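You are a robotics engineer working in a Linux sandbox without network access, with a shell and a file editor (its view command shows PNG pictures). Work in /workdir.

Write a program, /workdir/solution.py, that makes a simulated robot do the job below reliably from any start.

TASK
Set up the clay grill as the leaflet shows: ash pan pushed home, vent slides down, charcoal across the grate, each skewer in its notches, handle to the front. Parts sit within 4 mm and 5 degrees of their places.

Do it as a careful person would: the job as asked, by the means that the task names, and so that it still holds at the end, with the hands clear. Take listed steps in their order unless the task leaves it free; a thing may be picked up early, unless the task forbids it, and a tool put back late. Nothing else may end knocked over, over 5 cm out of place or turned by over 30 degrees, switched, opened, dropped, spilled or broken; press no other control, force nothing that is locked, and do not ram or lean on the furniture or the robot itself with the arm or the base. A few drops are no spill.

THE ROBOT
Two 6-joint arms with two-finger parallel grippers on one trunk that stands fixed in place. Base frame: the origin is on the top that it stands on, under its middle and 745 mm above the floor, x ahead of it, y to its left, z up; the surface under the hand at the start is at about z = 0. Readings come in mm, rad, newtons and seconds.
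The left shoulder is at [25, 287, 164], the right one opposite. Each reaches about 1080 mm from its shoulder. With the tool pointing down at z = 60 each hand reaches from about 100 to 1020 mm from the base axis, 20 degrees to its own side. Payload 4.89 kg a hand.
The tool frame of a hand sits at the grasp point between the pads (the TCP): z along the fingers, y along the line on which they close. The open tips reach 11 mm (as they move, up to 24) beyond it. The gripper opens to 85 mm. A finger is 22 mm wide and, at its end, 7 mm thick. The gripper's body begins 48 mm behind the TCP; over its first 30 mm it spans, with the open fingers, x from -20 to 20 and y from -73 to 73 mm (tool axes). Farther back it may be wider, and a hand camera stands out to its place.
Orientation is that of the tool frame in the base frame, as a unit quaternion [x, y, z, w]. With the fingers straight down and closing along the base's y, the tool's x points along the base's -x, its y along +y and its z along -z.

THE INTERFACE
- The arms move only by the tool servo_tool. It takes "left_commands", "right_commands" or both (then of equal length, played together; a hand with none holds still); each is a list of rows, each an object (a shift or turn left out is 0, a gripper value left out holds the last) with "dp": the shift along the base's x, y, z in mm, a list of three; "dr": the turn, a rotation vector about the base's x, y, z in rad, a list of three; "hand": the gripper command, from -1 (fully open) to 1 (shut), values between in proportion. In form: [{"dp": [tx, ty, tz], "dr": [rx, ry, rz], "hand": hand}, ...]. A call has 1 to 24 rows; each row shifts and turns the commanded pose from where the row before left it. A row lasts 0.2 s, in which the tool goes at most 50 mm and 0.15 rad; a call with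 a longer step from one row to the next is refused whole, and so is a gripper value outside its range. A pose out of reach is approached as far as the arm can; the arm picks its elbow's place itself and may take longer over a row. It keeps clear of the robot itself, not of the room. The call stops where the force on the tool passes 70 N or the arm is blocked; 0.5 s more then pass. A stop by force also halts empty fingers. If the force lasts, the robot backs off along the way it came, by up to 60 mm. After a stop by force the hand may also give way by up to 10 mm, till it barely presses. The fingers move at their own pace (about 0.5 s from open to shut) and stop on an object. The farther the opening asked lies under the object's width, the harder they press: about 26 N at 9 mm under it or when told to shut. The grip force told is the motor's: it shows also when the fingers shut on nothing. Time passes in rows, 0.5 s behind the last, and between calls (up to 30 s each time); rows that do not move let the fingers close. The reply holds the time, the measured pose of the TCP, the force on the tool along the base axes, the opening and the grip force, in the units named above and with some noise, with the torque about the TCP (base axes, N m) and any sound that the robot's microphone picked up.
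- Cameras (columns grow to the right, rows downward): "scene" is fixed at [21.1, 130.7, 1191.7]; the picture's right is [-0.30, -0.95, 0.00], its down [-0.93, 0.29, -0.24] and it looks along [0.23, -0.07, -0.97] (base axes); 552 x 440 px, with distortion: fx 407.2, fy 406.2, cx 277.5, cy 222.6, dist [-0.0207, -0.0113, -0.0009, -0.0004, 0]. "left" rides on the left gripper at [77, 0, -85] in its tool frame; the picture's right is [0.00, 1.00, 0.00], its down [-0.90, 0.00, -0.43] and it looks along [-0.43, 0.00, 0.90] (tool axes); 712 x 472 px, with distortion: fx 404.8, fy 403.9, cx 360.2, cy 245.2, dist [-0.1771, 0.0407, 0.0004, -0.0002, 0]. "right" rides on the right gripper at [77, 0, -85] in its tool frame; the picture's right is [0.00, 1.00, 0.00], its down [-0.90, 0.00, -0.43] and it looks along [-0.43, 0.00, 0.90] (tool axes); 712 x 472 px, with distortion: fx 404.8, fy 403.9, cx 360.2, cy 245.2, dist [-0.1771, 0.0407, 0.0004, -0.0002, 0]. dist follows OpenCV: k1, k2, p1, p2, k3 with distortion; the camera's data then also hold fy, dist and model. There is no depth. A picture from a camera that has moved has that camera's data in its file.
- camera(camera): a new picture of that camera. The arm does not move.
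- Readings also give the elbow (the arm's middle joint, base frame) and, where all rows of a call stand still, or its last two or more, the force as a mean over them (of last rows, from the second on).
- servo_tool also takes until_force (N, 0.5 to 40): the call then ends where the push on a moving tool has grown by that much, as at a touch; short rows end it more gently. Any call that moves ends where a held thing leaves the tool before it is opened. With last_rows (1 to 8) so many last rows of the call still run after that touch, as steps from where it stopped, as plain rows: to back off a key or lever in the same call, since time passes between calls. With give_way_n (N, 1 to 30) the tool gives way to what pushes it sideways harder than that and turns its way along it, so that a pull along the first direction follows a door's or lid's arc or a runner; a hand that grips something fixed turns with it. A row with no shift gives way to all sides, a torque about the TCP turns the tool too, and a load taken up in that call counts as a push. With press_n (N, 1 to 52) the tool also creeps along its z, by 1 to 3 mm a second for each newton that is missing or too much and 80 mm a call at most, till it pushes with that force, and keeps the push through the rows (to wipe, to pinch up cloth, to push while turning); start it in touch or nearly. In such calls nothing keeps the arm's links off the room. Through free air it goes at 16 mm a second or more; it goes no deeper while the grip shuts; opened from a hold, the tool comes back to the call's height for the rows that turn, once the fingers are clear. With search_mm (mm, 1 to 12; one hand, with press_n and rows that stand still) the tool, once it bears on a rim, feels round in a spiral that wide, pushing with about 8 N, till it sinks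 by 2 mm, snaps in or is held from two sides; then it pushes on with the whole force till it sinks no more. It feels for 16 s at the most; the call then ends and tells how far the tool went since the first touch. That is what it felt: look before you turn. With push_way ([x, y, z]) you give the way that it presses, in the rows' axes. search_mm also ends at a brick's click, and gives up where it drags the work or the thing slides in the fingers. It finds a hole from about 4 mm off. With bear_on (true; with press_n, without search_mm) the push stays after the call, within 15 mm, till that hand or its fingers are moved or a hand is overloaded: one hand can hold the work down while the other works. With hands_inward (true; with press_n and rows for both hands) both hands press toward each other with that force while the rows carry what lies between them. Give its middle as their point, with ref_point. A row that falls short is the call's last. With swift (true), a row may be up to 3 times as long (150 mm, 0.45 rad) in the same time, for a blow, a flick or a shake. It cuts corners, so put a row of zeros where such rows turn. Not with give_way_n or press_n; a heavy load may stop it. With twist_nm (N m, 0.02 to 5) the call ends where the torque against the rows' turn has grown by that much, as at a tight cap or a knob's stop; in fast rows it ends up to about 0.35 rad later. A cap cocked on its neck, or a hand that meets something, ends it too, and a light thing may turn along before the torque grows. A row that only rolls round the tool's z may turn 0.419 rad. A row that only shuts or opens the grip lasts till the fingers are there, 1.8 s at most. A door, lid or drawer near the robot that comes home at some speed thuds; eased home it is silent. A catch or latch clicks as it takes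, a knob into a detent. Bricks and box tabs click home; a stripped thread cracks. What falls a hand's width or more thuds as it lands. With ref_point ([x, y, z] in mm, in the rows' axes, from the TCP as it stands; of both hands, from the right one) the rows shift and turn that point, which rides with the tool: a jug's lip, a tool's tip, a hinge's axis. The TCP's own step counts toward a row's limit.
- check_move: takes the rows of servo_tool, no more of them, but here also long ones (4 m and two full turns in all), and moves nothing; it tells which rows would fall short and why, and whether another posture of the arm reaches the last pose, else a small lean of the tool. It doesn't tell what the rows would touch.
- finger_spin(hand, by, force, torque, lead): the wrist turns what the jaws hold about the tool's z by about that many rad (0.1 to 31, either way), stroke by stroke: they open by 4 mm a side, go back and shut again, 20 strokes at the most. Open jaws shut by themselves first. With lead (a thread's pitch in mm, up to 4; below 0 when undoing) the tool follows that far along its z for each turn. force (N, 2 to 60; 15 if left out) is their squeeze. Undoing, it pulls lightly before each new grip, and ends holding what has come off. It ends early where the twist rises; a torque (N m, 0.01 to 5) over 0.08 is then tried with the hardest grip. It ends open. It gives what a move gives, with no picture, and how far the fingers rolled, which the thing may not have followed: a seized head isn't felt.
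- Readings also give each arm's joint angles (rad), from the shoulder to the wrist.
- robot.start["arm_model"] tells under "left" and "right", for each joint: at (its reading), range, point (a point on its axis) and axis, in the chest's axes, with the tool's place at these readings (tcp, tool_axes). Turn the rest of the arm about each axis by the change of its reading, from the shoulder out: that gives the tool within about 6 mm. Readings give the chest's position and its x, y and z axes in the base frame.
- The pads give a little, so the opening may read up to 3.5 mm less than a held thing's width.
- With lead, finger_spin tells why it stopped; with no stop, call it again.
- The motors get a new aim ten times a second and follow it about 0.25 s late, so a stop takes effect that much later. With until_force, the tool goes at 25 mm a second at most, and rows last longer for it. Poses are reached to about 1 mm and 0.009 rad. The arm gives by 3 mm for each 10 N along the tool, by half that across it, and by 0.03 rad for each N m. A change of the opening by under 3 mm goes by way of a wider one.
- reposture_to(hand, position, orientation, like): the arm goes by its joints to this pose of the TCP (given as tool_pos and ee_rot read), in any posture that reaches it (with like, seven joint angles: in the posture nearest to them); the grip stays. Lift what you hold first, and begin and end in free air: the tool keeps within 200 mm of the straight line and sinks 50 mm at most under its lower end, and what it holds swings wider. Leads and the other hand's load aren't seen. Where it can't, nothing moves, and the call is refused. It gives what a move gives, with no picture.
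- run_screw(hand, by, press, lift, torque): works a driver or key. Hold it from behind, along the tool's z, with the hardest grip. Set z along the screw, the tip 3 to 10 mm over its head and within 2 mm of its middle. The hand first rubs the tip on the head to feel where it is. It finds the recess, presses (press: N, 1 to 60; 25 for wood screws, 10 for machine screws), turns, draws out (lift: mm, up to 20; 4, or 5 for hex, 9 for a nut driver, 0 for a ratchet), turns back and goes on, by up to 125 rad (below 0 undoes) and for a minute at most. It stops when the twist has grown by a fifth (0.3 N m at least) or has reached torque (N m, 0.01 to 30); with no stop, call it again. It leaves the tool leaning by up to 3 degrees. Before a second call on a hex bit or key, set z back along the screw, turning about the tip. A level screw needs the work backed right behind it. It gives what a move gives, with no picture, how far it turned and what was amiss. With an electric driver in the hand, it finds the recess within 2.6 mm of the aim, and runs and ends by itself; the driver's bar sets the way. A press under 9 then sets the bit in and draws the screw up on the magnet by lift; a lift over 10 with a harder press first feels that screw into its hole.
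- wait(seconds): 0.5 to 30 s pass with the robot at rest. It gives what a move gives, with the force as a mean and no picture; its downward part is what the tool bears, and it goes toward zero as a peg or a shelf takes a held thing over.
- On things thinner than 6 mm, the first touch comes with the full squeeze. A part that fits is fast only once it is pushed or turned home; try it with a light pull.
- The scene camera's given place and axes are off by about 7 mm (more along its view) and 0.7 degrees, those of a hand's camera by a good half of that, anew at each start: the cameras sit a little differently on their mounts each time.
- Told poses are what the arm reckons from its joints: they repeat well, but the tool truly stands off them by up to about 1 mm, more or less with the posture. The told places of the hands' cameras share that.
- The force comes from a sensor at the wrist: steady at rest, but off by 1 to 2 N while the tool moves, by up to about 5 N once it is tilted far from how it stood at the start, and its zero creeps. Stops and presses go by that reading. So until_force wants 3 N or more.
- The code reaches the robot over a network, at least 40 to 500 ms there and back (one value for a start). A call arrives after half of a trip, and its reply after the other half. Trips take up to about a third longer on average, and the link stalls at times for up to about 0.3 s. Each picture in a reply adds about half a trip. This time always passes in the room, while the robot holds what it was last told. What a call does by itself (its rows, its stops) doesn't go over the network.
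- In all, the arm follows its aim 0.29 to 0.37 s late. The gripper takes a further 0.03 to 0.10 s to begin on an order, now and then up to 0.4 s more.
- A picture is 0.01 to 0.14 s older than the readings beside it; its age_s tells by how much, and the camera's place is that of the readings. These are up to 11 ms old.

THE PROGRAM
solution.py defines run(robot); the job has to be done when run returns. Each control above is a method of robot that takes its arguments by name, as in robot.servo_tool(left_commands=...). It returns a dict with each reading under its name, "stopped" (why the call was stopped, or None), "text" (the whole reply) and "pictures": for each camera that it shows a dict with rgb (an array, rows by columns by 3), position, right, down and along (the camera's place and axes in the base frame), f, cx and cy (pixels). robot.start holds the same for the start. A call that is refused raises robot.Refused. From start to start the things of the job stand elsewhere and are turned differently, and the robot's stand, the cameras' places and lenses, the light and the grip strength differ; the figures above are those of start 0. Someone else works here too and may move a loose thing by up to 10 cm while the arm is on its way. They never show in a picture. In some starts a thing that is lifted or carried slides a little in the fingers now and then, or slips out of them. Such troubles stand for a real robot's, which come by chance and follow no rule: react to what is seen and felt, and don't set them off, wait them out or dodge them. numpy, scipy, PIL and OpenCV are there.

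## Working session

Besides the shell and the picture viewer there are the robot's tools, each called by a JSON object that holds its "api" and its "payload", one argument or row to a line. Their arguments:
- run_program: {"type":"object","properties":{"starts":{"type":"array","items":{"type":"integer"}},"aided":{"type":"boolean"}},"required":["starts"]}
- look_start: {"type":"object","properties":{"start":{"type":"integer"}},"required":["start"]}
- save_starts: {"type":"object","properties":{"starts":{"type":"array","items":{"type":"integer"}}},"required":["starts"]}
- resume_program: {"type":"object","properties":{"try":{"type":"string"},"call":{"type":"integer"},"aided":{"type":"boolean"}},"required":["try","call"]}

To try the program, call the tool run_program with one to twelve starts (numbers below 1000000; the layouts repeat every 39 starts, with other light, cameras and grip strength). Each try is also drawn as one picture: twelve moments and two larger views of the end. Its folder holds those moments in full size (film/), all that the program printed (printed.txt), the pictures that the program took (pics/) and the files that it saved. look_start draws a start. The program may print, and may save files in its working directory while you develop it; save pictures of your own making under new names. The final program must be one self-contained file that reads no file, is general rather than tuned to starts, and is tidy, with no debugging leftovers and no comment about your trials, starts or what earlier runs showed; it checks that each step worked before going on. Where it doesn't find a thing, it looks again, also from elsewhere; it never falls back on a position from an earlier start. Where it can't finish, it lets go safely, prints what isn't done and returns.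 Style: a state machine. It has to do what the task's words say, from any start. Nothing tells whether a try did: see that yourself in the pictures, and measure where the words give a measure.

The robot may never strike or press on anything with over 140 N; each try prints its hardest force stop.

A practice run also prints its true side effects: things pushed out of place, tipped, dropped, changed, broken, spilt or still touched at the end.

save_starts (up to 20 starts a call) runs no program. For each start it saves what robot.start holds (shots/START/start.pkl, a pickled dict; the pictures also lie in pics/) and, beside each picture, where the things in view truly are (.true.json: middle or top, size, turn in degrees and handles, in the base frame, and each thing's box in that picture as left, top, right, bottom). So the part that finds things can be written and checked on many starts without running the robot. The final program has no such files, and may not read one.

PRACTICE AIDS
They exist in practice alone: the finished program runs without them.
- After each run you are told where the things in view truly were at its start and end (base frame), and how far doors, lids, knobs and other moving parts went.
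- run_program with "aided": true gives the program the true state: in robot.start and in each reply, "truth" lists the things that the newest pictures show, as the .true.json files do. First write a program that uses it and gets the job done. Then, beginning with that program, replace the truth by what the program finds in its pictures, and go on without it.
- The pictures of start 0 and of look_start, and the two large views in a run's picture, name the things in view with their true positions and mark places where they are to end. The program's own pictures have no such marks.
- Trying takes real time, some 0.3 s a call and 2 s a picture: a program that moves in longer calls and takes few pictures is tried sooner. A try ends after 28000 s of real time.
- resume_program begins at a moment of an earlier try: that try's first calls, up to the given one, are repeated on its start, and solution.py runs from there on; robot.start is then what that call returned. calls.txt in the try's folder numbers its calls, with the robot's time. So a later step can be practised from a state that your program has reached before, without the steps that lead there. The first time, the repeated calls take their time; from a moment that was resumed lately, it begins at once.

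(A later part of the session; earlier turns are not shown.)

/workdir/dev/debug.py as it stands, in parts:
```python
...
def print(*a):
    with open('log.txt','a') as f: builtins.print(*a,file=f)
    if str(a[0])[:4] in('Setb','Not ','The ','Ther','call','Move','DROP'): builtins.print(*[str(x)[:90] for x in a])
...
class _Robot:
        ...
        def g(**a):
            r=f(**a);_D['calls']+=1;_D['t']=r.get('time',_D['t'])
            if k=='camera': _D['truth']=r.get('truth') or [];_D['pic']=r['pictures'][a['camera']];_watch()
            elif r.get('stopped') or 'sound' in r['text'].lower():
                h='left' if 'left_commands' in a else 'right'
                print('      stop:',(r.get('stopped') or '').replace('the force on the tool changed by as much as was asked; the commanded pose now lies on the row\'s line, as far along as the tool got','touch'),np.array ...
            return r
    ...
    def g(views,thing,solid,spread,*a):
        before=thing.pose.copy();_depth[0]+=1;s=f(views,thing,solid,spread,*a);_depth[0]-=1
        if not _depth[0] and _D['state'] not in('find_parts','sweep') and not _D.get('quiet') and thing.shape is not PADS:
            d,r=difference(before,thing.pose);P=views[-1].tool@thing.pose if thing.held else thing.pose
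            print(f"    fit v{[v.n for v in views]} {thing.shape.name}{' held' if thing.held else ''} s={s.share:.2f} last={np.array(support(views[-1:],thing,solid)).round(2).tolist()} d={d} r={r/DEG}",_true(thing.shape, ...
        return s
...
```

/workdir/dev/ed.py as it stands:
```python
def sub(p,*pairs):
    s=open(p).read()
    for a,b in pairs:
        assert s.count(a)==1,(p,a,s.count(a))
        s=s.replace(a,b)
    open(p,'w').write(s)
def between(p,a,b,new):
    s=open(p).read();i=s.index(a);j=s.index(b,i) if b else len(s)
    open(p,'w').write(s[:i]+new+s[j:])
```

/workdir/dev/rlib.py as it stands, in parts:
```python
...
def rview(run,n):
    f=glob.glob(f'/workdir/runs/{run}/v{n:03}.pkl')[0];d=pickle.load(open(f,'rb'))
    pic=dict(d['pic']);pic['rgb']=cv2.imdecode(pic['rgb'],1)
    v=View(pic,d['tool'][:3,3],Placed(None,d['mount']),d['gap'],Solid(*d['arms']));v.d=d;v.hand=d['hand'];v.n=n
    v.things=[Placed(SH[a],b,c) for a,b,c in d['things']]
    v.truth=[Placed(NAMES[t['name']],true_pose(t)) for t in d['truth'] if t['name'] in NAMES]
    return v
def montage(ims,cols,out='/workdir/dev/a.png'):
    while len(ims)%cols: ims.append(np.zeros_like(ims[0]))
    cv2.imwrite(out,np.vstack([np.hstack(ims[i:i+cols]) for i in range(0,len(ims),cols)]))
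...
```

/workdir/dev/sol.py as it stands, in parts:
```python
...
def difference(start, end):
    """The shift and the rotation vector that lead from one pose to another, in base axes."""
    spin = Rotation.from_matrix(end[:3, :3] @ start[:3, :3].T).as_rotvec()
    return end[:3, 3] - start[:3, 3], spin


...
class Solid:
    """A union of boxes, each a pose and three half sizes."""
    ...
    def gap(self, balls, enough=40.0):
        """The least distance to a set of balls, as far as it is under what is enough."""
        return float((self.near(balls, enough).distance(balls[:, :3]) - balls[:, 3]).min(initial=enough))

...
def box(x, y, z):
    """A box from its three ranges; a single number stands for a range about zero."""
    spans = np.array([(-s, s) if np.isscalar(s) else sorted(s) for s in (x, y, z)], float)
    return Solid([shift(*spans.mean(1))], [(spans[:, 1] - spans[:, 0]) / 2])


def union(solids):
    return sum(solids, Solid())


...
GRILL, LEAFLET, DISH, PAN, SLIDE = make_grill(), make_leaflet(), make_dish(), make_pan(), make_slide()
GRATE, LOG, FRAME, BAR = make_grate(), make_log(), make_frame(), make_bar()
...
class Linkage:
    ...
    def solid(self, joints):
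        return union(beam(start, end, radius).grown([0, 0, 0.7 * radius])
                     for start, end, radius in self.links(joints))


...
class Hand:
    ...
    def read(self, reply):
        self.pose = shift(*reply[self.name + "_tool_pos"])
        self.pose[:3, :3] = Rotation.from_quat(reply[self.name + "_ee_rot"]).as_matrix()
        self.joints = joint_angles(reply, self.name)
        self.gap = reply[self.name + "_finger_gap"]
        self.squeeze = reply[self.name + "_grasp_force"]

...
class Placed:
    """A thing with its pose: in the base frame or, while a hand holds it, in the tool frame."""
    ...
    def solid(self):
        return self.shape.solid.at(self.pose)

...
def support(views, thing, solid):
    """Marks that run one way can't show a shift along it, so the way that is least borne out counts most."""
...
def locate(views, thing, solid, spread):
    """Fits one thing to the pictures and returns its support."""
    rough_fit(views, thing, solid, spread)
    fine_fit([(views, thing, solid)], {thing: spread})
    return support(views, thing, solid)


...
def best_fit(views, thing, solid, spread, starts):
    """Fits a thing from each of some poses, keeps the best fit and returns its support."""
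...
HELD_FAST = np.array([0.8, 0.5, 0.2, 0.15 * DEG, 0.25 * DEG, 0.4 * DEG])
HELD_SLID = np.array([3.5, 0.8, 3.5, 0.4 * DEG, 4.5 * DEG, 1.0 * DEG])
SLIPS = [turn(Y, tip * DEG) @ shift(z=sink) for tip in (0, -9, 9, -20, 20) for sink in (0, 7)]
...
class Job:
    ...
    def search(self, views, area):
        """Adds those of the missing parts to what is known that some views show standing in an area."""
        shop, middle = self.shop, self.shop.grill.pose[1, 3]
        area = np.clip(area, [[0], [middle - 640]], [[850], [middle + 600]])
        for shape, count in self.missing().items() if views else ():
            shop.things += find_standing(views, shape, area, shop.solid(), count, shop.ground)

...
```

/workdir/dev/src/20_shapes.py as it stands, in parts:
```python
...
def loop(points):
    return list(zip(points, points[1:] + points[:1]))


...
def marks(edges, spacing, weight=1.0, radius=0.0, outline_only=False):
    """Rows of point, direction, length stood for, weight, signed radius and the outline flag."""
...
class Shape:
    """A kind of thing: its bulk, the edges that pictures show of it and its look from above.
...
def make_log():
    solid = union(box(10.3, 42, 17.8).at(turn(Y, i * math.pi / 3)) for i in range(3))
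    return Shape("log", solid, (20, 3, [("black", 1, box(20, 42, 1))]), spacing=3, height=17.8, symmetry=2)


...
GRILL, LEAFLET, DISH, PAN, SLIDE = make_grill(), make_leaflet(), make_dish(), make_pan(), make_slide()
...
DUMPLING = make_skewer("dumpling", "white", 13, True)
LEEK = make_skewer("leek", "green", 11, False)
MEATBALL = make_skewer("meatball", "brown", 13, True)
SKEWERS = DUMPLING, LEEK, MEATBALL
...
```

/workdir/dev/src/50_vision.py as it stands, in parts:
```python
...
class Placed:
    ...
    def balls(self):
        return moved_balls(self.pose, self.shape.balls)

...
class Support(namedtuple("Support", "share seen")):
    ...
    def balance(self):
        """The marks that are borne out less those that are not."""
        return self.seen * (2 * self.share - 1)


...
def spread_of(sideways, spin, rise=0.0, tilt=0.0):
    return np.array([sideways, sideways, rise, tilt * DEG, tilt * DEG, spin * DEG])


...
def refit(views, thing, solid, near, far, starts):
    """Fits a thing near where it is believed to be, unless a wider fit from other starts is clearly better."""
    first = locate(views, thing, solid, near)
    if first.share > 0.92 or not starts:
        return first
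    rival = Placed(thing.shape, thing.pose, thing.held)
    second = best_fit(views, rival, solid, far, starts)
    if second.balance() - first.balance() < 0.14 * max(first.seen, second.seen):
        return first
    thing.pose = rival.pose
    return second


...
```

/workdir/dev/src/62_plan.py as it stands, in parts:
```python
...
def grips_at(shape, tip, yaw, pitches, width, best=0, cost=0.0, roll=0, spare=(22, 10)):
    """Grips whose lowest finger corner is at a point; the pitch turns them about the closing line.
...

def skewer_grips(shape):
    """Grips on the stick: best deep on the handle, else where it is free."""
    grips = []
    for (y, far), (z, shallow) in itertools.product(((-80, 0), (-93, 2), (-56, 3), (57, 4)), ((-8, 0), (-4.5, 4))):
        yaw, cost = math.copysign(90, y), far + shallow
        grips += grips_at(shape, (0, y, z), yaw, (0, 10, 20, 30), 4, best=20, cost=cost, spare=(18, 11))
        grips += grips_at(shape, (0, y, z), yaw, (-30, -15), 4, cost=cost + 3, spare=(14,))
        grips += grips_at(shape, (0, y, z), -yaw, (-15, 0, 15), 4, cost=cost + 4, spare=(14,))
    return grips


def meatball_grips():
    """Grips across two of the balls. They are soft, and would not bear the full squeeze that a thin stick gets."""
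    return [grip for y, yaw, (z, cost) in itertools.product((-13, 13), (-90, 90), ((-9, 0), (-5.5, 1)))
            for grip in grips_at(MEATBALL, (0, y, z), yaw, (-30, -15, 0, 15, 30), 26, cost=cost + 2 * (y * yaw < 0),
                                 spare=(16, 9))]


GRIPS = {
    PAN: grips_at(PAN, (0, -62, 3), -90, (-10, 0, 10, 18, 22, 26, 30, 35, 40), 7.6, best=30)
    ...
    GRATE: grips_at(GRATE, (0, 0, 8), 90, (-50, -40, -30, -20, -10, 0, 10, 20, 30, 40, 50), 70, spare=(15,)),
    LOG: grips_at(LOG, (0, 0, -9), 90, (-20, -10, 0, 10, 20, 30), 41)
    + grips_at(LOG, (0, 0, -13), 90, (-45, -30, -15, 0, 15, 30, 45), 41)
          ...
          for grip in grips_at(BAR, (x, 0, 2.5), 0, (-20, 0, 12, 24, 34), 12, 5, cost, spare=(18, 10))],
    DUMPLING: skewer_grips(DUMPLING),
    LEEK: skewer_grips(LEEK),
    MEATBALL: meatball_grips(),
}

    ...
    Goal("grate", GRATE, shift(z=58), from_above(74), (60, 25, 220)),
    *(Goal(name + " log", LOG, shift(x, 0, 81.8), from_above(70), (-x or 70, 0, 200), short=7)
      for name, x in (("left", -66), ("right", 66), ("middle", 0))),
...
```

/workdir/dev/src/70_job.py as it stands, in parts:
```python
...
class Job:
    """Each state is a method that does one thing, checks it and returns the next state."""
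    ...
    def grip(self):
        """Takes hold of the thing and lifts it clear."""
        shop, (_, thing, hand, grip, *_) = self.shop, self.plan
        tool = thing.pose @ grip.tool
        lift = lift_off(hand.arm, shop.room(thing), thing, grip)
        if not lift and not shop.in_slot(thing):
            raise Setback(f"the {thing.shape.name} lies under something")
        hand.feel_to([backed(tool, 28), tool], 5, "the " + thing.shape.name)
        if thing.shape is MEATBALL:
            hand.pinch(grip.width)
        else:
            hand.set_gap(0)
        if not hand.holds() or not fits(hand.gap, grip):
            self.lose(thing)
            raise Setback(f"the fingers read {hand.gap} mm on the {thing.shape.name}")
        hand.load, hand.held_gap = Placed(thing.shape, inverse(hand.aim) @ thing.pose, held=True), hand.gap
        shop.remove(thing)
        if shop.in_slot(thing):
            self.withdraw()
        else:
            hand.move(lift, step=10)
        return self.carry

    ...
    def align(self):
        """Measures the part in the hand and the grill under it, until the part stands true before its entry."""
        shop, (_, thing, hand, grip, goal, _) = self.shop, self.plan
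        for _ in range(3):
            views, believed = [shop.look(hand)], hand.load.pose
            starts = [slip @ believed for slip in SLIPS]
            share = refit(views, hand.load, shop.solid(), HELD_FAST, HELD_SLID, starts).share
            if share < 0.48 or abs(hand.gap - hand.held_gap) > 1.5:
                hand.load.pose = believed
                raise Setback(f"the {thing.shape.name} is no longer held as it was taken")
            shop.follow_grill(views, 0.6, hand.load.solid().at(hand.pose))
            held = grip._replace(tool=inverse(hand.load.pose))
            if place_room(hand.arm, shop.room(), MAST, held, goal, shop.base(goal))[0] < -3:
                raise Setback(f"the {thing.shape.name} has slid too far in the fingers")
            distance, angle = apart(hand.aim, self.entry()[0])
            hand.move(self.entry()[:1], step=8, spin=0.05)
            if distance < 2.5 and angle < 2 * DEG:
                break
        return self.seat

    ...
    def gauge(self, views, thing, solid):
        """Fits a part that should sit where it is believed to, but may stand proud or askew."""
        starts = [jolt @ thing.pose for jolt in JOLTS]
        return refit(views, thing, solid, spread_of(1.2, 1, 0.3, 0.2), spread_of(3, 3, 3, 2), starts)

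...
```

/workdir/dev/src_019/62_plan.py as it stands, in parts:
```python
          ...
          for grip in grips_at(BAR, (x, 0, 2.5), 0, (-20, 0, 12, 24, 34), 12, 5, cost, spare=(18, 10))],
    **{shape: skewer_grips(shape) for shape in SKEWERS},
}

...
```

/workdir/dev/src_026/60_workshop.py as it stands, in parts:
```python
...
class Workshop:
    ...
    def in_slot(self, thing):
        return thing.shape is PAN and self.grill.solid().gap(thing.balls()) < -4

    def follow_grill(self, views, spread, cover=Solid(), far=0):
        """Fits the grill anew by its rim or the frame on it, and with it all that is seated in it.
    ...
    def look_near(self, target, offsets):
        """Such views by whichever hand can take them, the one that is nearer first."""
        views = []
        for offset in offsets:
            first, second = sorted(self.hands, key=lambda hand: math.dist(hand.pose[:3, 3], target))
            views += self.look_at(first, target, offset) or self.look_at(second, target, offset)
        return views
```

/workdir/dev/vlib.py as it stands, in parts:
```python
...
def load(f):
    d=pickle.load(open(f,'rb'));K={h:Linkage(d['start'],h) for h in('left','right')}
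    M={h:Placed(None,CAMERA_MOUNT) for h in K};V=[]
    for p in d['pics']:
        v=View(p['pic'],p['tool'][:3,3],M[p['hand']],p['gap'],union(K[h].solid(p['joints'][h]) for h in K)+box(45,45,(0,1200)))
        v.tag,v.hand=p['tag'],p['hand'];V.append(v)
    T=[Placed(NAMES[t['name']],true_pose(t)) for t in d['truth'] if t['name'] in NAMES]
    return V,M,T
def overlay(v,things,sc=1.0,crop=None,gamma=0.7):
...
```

```bash
cd /workdir && grep -n -B28 -A14 "Setback" runs/031_start13/log.txt | grep -v "grill s=" | cut -c1-185; echo ----; grep -n -B6 -A5 "fell short" runs/031_start16/log.txt | cut -c1-185
```

```text
46-    fit v[35] grate held s=0.92 last=[0.92, 308.01] d=[ 0.1  0.  -1.2] r=[0.  0.2 0.1] vs truth [ 0.5 -0.3  1.7] yaw -0.3 tilt 0.5/0
48-      stop: stopped in row 9 (left hand): touch [-0.3 -0.8 -6.1] at [ 0.8 -0.2  1.5] [ 0.  -0.1  0. ] []
49-    seated off [ 0.8 -0.2  1.5] [ 0.  -0.1  0. ] squeeze 25.2 tries 0
51-    fit v[36, 37] grate s=0.93 last=[0.88, 358.8] d=[-0.1 -0.4  0.9] r=[-0. -0. -0.] vs truth [0.6 0.2 0.9] yaw -0.3 tilt 0.0/0
52-    VERIFY grate [ 0.5 -0.1  0.7] [ 0. -0. -0.]
53-[137 t=267] PLAN log at [ 362.8 -262.9   17.8] -> left log left lean 0 x [-0. -1. -0.] open 63 cost 8.8 cpu 2.8
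54-    fit v[38] log s=0.99 last=[0.99, 133.24] d=[-1.3 -1.1 -0.1] r=[ 0.   0.  -0.3] vs truth [-0.4  0.  -0.3] yaw 0.1 tilt 0.0/0
55-    fit v[38, 39] log s=0.99 last=[0.98, 137.99] d=[-0.2  0.   0.3] r=[ 0.  0. -0.] vs truth [-0.7  0.  -0.1] yaw 0.1 tilt 0.0/0
56-    gap 40.8 24.8
57-    fit v[40] log held s=0.88 last=[0.88, 95.57] d=[-0.6 -0.1 -0.2] r=[0.  1.1 0.1] vs truth [-0.7  0.4  0.3] yaw -0.4 tilt 1.0/0
59-    not seated, try 1
60-    fit v[41] log held s=0.87 last=[0.87, 95.71] d=[ 0.1  0.  -0.3] r=[ 0.2  0.5 -0. ] vs truth [-0.9  0.7  1.3] yaw -0.4 tilt 0.5/1
62-    not seated, try 2
63-    fit v[42] log held s=0.87 last=[0.87, 95.92] d=[ 0.1 -0.  -0.2] r=[-0.   0.1 -0. ] vs truth [-0.5  0.6  0.9] yaw -0.3 tilt 0.2/1
65-    not seated, try 3
66-    fit v[43] log held s=0.88 last=[0.88, 95.65] d=[-0.  -0.2  0.5] r=[-0.  -0.1 -0. ] vs truth [-0.7 -0.   0.9] yaw -0.3 tilt 0.2/4
68-    not seated, try 4
69-    fit v[44] log held s=0.88 last=[0.88, 95.7] d=[-0.  -0.   0.1] r=[ 0.1  0.1 -0. ] vs truth [-0.7  0.7  0.7] yaw -0.3 tilt 0.1/4
71-    not seated, try 5
72-    fit v[45] log held s=0.87 last=[0.87, 95.27] d=[-0.   0.   0.1] r=[ 0.3 -0.1  0. ] vs truth [-0.8  0.6  0.8] yaw -0.3 tilt 0.3/4
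74:Setback: the log stays 8 mm short of its place
75-      stop: stopped in row 11 (left hand): touch [-0.7 -0.2 -0.5] at [ 0.5 -0.3  3. ] [ 0.1 -0.1  0.2] []
76-    seated off [ 0.5 -0.3  3. ] [ 0.1 -0.1  0.2] squeeze 24.1 tries 0
77-   MOVED sight_grill charcoal log [321.0, 96.0, 18.0] 179.0 tilt 0
79-[191 t=383] sight_grill up to v46 [] []
80-[191 t=383] PLAN log at [ 291.3 -101.2   17.8] -> left log right lean 0 x [ 0.  1. -0.] open 63 cost 8.9 cpu 2.9
81-    fit v[47] log s=0.98 last=[0.98, 121.11] d=[ 0.9 -0.  -0.7] r=[ 0.   0.  -0.1] vs truth [ 1.3  0.8 -0.9] yaw 0.3 tilt 0.0/0
82-    fit v[47, 48] log s=0.99 last=[0.99, 129.66] d=[ 0.1 -0.1 -0. ] r=[0. 0. 0.] vs truth [ 1.4  0.7 -0.9] yaw 0.3 tilt 0.0/0
83-    gap 40.8 24.6
84-    fit v[49] log held s=0.64 last=[0.64, 84.7] d=[-0.4  0.1 -0.6] r=[ 0.1 -0.1  0.2] vs truth [ 2.2 -0.2 -0.1] yaw -0.5 tilt 0.2/1
86-    not seated, try 1
87-    fit v[50] log held s=0.62 last=[0.62, 84.74] d=[ 0.   0.1 -0.1] r=[-0.   0.1  0.1] vs truth [ 1.9 -0.2 -0.4] yaw -0.7 tilt 0.1/1
----
107-    fit v[61, 62] grill s=0.85 last=[0.99, 208.43] d=[-0.5 -0.   0. ] r=[0.  0.  0.1] vs truth [ 0.2 -0.1  4.6] yaw 0.3 tilt 0.0/0
108-    fit v[61, 62] log s=0.97 last=[0.95, 76.78] d=[ 0.6 -0.1 -0.5] r=[-0.2 -0.4  0.1] vs truth [-0.2 -0.  -0.7] yaw 0.4 tilt 0.4/0
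109-    VERIFY right log [0.2 0.6 0.3] [ 0.4 -0.2  0.1]
110-[256 t=612] PLAN log at [ 196.7 -363.6   17.8] -> middle log right lean 20 x [-0.  -0.9 -0.3] open 63 cost 10.2 cpu 0.4
111-    fit v[63] log s=0.98 last=[0.98, 127.51] d=[-0.7 -0.4 -0.8] r=[ 0.   0.  -0.1] vs truth [-1.1 -1.  -1. ] yaw -0.3 tilt 0.0/0
112-    fit v[63, 64] log s=0.93 last=[0.93, 128.86] d=[0.1 0.  0.5] r=[0. 0. 0.] vs truth [-1.  -1.  -0.5] yaw -0.3 tilt 0.0/0
113:Setback: the right hand stopped on its way: the arm fell short
114-      stop: stopped in row 14 (right hand): touch [0.5 0.3 1.8] at [-0.1  0.2 -0.7] [-0.  -0.1 -0. ] []
115-    seated off [-0.1  0.2 -0.7] [-0.  -0.1 -0. ] squeeze 32.4 tries 0
116-   MOVED sight_grill charcoal log [240.0, -376.0, 18.0] -30.0 tilt 0
117-    fit v[65] grill s=1.00 last=[1.0, 322.77] d=[0.7 0.3 0. ] r=[ 0.   0.  -0.1] vs truth [0.9 0.2 4.6] yaw 0.2 tilt 0.0/0
118-[279 t=667] sight_grill up to v65 [] []
```

```bash
cd /workdir && python3 - <<'E'
import glob,re
for f in sorted(glob.glob('runs/031*/log.txt')+glob.glob('runs/026*[289]/log.txt')):
    L=open(f).read().split('\n');print(f)
    for i,l in enumerate(L):
        if 'PLAN log' in l and ' log ' in l[l.index('->'):]:
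            m=re.search(r'-> (\w+) log (left|right) lean (\d+) x (\[.*?\]) open ([\d.]+) cost ([\d.]+)',l)
            out=[]
            for k in L[i+1:i+60]:
                if 'PLAN' in k: break
                if 'stop:' in k and 'at [' in k: out.append('t'+re.search(r'at \[(.*?)\]',k)[1].split()[2])
                if 'seated off' in k: out.append('S'+re.search(r'off \[(.*?)\]',k)[1].split()[2])
                if 'not seated' in k: out.append('x')
            print('   ',m[1],m[3],m[5],m[6],*out)
E
sed -n 66,96p runs/031_start10/log.txt | grep -v "grill s=" | cut -c1-175
```

```text
runs/026_start29/log.txt
    left 0 63 4.0 S2.5
    right 0 63 3.3 S3.1
    middle 10 63 5.1 t69.8 x t14.1 S14.1
    middle 20 63 7.8 t48.4 x t42.6 x t55.7 x t11.7 S11.7
runs/026_start32/log.txt
    left 0 63 3.3 S2.4
    right 0 63 3.2 S3.2
    middle 10 63 4.3 t0.4 S0.4
runs/026_start38/log.txt
    left 0 63 3.1 S3.6
    right 0 63 3.6 S2.6
    middle 20 63 5.7 t-0.7 S-0.7
runs/026_start9/log.txt
    left 0 63 3.3 S2.5
    right 20 63 6.2 S4.6
    middle 20 63 5.5 t0.3 S0.3
runs/031_start10/log.txt
    left 0 63 5.7 S6.4
    right 0 63 5.9 S5.7
    middle 20 63 8.2 t49.9 x t49.9 x t39.8 x t40. x t4.7 S4.7
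    middle 0 63 6.1 t2.8 S2.8
runs/031_start11/log.txt
    left 0 63 5.5 S5.3
    right 0 63 6.6 S6.6
    middle 30 63 10.5 t2.8 S2.8
runs/031_start13/log.txt
    left 0 63 8.8 x x x x x t3. S3.
    left 0 63 8.9 x S6.6
    right 0 63 8.9 x x S6.8
    middle 20 63 9.2 t1.2 S1.2
runs/031_start14/log.txt
    left 0 63 5.9 S5.8
    right 10 63 8.6 S5.8
    middle 30 63 8.7 t2. S2.
runs/031_start16/log.txt
    left 0 63 7.1 x x x x S6.6
    right 10 63 12.0 S6.8
    middle 20 63 10.2 t-0.7 S-0.7
    middle 20 63 9.7 t3.8 S3.8
runs/031_start17/log.txt
    left 0 63 6.9 S5.8
    right 0 63 6.0 S6.6
    middle 20 63 9.9 t2.6 S2.6
    fit v[44, 45] log s=0.95 last=[0.93, 67.17] d=[1.1 0.3 0.5] r=[-0.2 -0.4  0.4] vs truth [-0.5  0.3  0.3] yaw -0.2 tilt 0.4/0
    VERIFY right log [-0.4  1.   1.2] [ 0.4 -0.2  0.4]
[189 t=407] PLAN log at [ 260.6 -285.1   17.8] -> middle log right lean 20 x [-0.  -0.9  0.3] open 63 cost 8.2 cpu 1.1
    fit v[46] log s=0.98 last=[0.98, 116.84] d=[-0.2  0.5 -0.3] r=[0.  0.  0.1] vs truth [ 0.4  0.4 -0.5] yaw 0.6 tilt 0.0/0
    fit v[46, 47] log s=0.99 last=[0.99, 125.17] d=[0.1 0.2 0.2] r=[ 0.  0. -0.] vs truth [ 0.5  0.6 -0.3] yaw 0.6 tilt 0.0/0
    gap 40.7 38.8
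    fit v[48] log held s=0.80 last=[0.8, 131.95] d=[ 5.2 -0.2 -0.8] r=[ 0.3  3.6 -0.5] vs truth [ 4.6 -0.3  1.7] yaw 0.4 tilt 3.8/0
    fit v[49] log held s=0.73 last=[0.73, 78.22] d=[ 2.8 -0.2  0.2] r=[ 0.1  0.7 -0.3] vs truth [ 7.9 -0.3  2.3] yaw 0.2 tilt 0.8/4
      stop: stopped in row 8 (right hand): touch [0.3 0.2 0.9] at [-0.7  0.6 49.9] [ 0.2  0.3 -0.1] []
    not seated, try 1
    fit v[50] log held s=0.74 last=[0.74, 131.42] d=[ 5.6  0.  -1.8] r=[0.2 3.8 0.1] vs truth [12.7 -1.2  5.2] yaw 0.2 tilt 3.9/5
    fit v[51] log held s=0.66 last=[0.66, 80.85] d=[ 3.2  0.2 -0.6] r=[-0.   0.8 -0. ] vs truth [15.7 -2.1  5.8] yaw 0.3 tilt 0.9/9
    fit v[52] log held s=0.66 last=[0.66, 96.24] d=[ 2.2  0.4 -0.1] r=[0.6 2.1 0. ] vs truth [17.5 -2.8  6.5] yaw 0.4 tilt 2.3/9
      stop: stopped in row 9 (right hand): touch [0.4 0.1 0.1] at [ 0.   0.3 49.9] [ 0.1 -0.1  0. ] []
    not seated, try 2
    fit v[53] log held s=0.61 last=[0.61, 145.6] d=[ 4.5 -1.1  4.9] r=[-0.   3.1  0. ] vs truth [22.9 -1.7  0.9] yaw 0.4 tilt 3.2/12
    fit v[54] log held s=0.60 last=[0.6, 143.79] d=[5.5 1.1 5.5] r=[-0.1  3.4  0.1] vs truth [28.9 -4.3 -5. ] yaw 0.3 tilt 3.3/16
    fit v[55] log held s=0.57 last=[0.57, 86.79] d=[ 3.2 -0.6 -1.1] r=[ 0.1  1.1 -0.2] vs truth [32.1 -3.5 -5.7] yaw 0.5 tilt 1.0/19
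      stop: stopped in row 11 (right hand): touch [ 0.7 -0.1  1.4] at [ 1.7 -0.2 39.8] [ 0.   0.2 -0.3] []
    not seated, try 3
    fit v[56] log held s=0.53 last=[0.53, 93.82] d=[ 2.5 -0.3 -0.9] r=[-0.4  1.2 -0.2] vs truth [34.4 -4.3 -5.5] yaw 0.7 tilt 1.4/20
```

```bash
cd /workdir/dev && python3 - <<'E'
from rlib import *
ims=[]
v=rview('031_start10',48);t=[x for x in v.things if x.held][0];solid=union(x.solid() for x in v.things if not x.held and x.shape is not DISH)
a=Placed(LOG,t.pose,True);print(support([v],a,solid),locate([v],a,solid,HELD_FAST))
b=Placed(LOG,t.pose,True);print(best_fit([v],b,solid,HELD_SLID,[s@t.pose for s in SLIPS]),difference(t.pose,b.pose))
for x in (a,b): ims.append(overlay(v,[x],2.0,(200,0,520,400),0.55))
montage(ims,2)
E
```

```text
Support(share=np.float64(0.7869568533008182), seen=np.float64(84.3611392894664)) Support(share=np.float64(0.8307979634359235), seen=np.float64(85.27389302441783))
Support(share=np.float64(0.8015914403990709), seen=np.float64(131.94745143647032)) (array([ 5.16, -0.21, -0.81]), array([ 0.  ,  0.06, -0.01]))
```

View /workdir/dev/a.png

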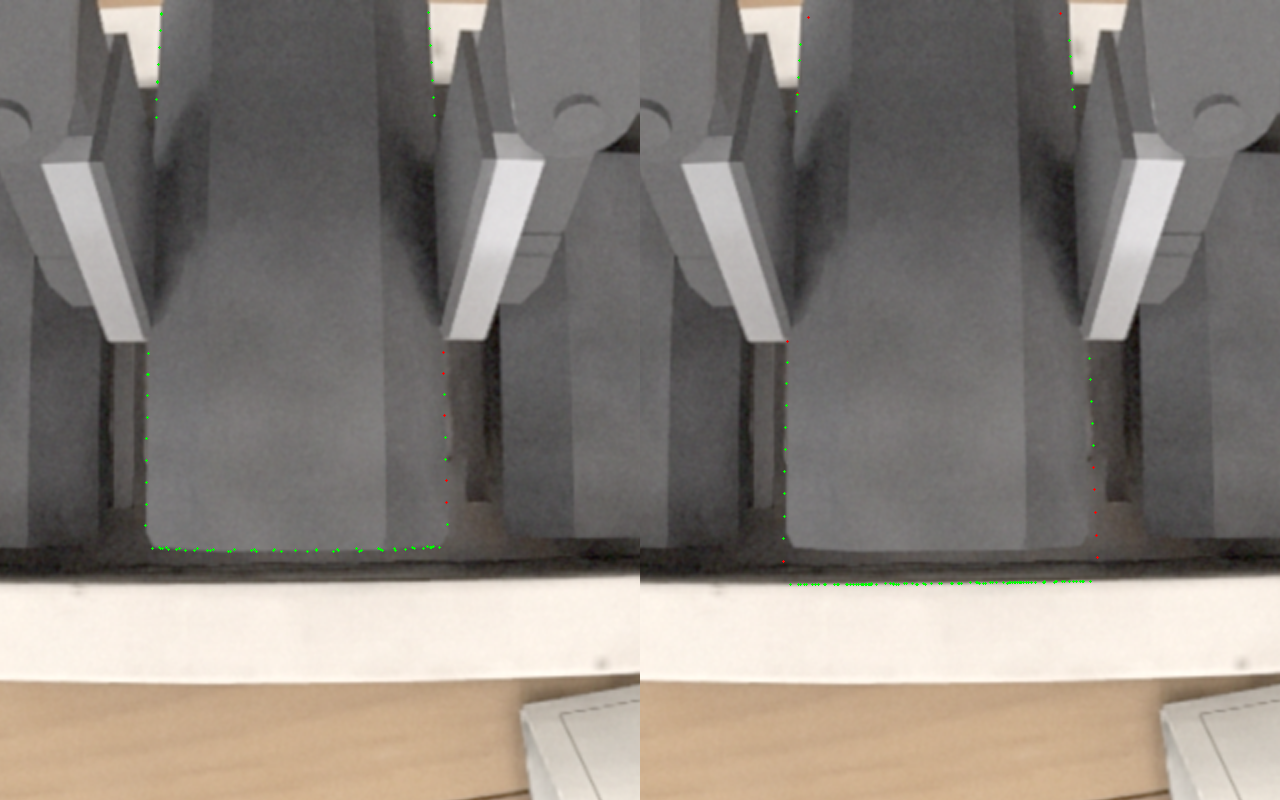

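```bash
cd /workdir/dev && python3 - <<'E'
from ed import *
between('src/62_plan.py','def skewer_grips','GRIPS = {','''def skewer_grips(shape):
    """Grips across two pieces of the food, which is soft; the thin stick can only be taken with the full squeeze."""
    depths = (4 - shape.height, 0), (-5, 1)
    return [grip for y, yaw, (z, cost) in itertools.product((-13, 13), (-90, 90), depths)
            for grip in grips_at(shape, (0, y, z), yaw, (-45, -30, -15, 0, 15, 30, 45), 2 * shape.height,
                                 cost=cost + 2 * (y * yaw < 0), spare=(16, 9))]


''')
sub('src/62_plan.py',('''    DUMPLING: skewer_grips(DUMPLING),
    LEEK: skewer_grips(LEEK),
    MEATBALL: meatball_grips(),
''','''    **{shape: skewer_grips(shape) for shape in SKEWERS},
'''),('(0, 0, -9), 90','(0, 0, -7.5), 90'),('short=7)','short=8)'))
sub('src/70_job.py',('if thing.shape is MEATBALL:','if thing.shape in SKEWERS:'),
('''        for _ in range(3):
            views, believed = [shop.look(hand)], hand.load.pose
''','''        views = []
        for _ in range(3):
            views.append(shop.look(hand))
            believed = hand.load.pose
'''),('shop.follow_grill(views, 0.6,','shop.follow_grill(views[-1:], 0.6,'))
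sub('src/60_workshop.py',('return thing.shape is PAN and self.grill.solid().gap(thing.balls()) < -4','return thing.shape in (PAN, SLIDE) and self.grill.solid().gap(thing.balls()) < -2'))
sub('src/50_vision.py',('''    if second.balance() - first.balance() < 0.14 * max(first.seen, second.seen):
''','''    if second.share < first.share + 0.1 or second.balance() < first.balance() + 0.14 * max(first.seen, second.seen):
'''))
sub('src/20_shapes.py',('''    return Shape("log", solid, (20, 3, [("black", 1, box(20, 42, 1))]), spacing=3, height=17.8, symmetry=2)
''','''    ends = [[(20.6 * math.cos(a), y, 20.6 * math.sin(a)) for a in np.arange(6) * math.pi / 3] for y in (-42, 42)]
    edges = marks([*loop(ends[0]), *loop(ends[1]), *zip(*ends)], 3, outline_only=True)
    look = 20, 3, [("black", 1, box(20, 42, 1))]
    return Shape("log", solid, look, outline=0, extra=[edges], height=17.8, symmetry=2)
'''))
E
./build.sh; export OMP_NUM_THREADS=1 OPENBLAS_NUM_THREADS=1; python3 n2.py e | grep " log"; python3 - <<'E'
from rlib import *
for n in range(48,52):
    v=rview('031_start10',n);t=[x for x in rview('031_start10',48).things if x.held][0];solid=union(x.solid() for x in v.things if not x.held and x.shape is not DISH)
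    P=t.pose;print(n,refit([v],t,solid,HELD_FAST,HELD_SLID,[s@P for s in SLIPS]),difference(P,t.pose)[0])
V=[rview('031_start11',n) for n in(23,24)];T=V[-1].things;t=T[-1];solid=union(x.solid() for x in T[:-1] if x.shape is not DISH)
for W in (V,V[:1],V[1:]):
    c=Placed(SLIDE,t.pose);g=Placed(GRILL,T[0].pose);print(Job.gauge(None,W,c,solid),difference(t.pose,c.pose)[0],locate(W,g,Solid(),spread_of(3,1.5)),difference(T[0].pose,g.pose)[0])
E
python3 rlib.py 031_start11 b 23 24
```

```text
absent log        23 | 0.09 0.14 0.42 0.56 | 0.00 0.00 0.00 |  9.00 | 4.4
held   log        21 | 0.69 0.73 0.87 0.96 | 0.46 0.68 0.86 |  0.22 | 0.4
loose  log        30 | 0.96 0.97 0.97 0.98 | 0.34 0.42 0.58 |  0.78 | 0.9
seated log        20 | 0.88 0.89 0.94 0.97 | 0.34 0.44 0.54 |  0.75 | 0.8
48 Support(share=np.float64(0.8292908489645507), seen=np.float64(40.81603004636754)) [ 0.12  0.05 -0.78]
49 Support(share=np.float64(0.916935764766619), seen=np.float64(44.083581792328765)) [ 0.14  0.   -0.67]
50 Support(share=np.float64(0.9365245116462286), seen=np.float64(42.34098594182645)) [ 0.13 -0.02 -0.82]
51 Support(share=np.float64(0.8646092655993809), seen=np.float64(43.97856160386232)) [ 0.13  0.03 -0.77]
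Support(share=np.float64(0.6519971356214185), seen=np.float64(117.55111533375741)) [ 1.14 -1.3  -3.86] Support(share=np.float64(0.7883103479130005), seen=np.float64(324.0230310361666)) [1.06 0.43 0.  ]
Support(share=np.float64(0.909199773724282), seen=np.float64(29.81162471304335)) [ 0.63  0.24 -0.45] Support(share=np.float64(0.9891021453105602), seen=np.float64(108.4249338507652)) [-0.29  0.4   0.  ]
Support(share=np.float64(0.8591779666316222), seen=np.float64(58.2409384624807)) [ 0.8   1.19 -2.73] Support(share=np.float64(0.9815751317959854), seen=np.float64(214.18809914572037)) [1.14 1.62 0.  ]
```

View /workdir/dev/a.png

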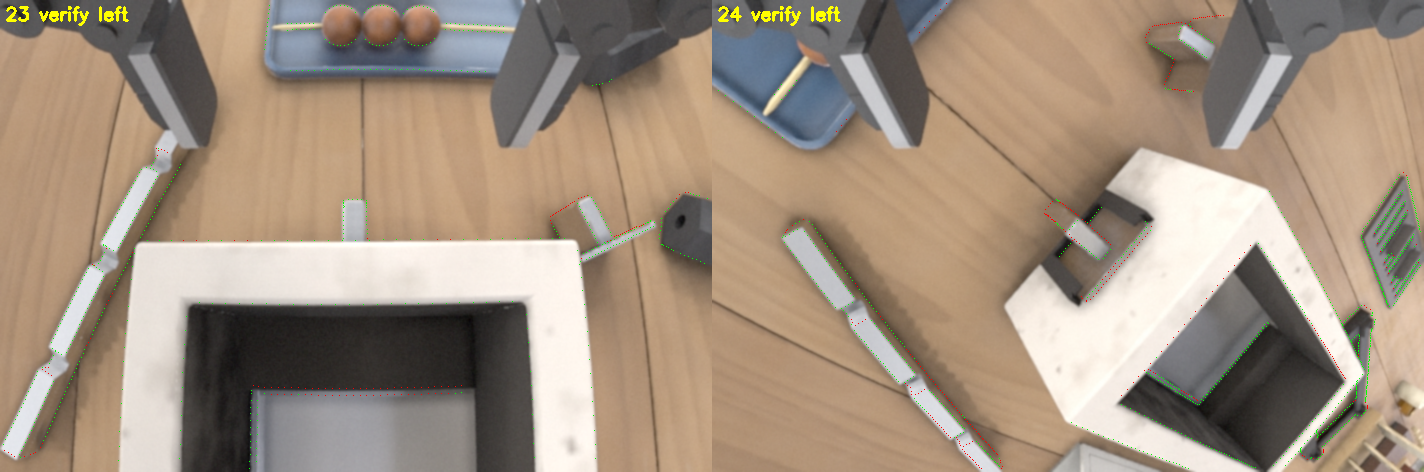

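```bash
cd /workdir; ls; wc -l dev/src/*.py; cat dev/build.sh
```

```text
__pycache__
dev
pics
runs
shots
solution.py
start0
   199 dev/src/10_geometry.py
   189 dev/src/20_shapes.py
   151 dev/src/30_arm.py
   237 dev/src/40_hand.py
   412 dev/src/50_vision.py
   163 dev/src/60_workshop.py
   313 dev/src/62_plan.py
   504 dev/src/70_job.py
  2168 total
#!/bin/bash
# usage: build.sh [extra files]  -> solution.py (and dev/sol.py for offline import)
cd /workdir
cat dev/src/*.py > dev/sol.py
cat dev/src/*.py "$@" > solution.py
python3 -m py_compile solution.py
```

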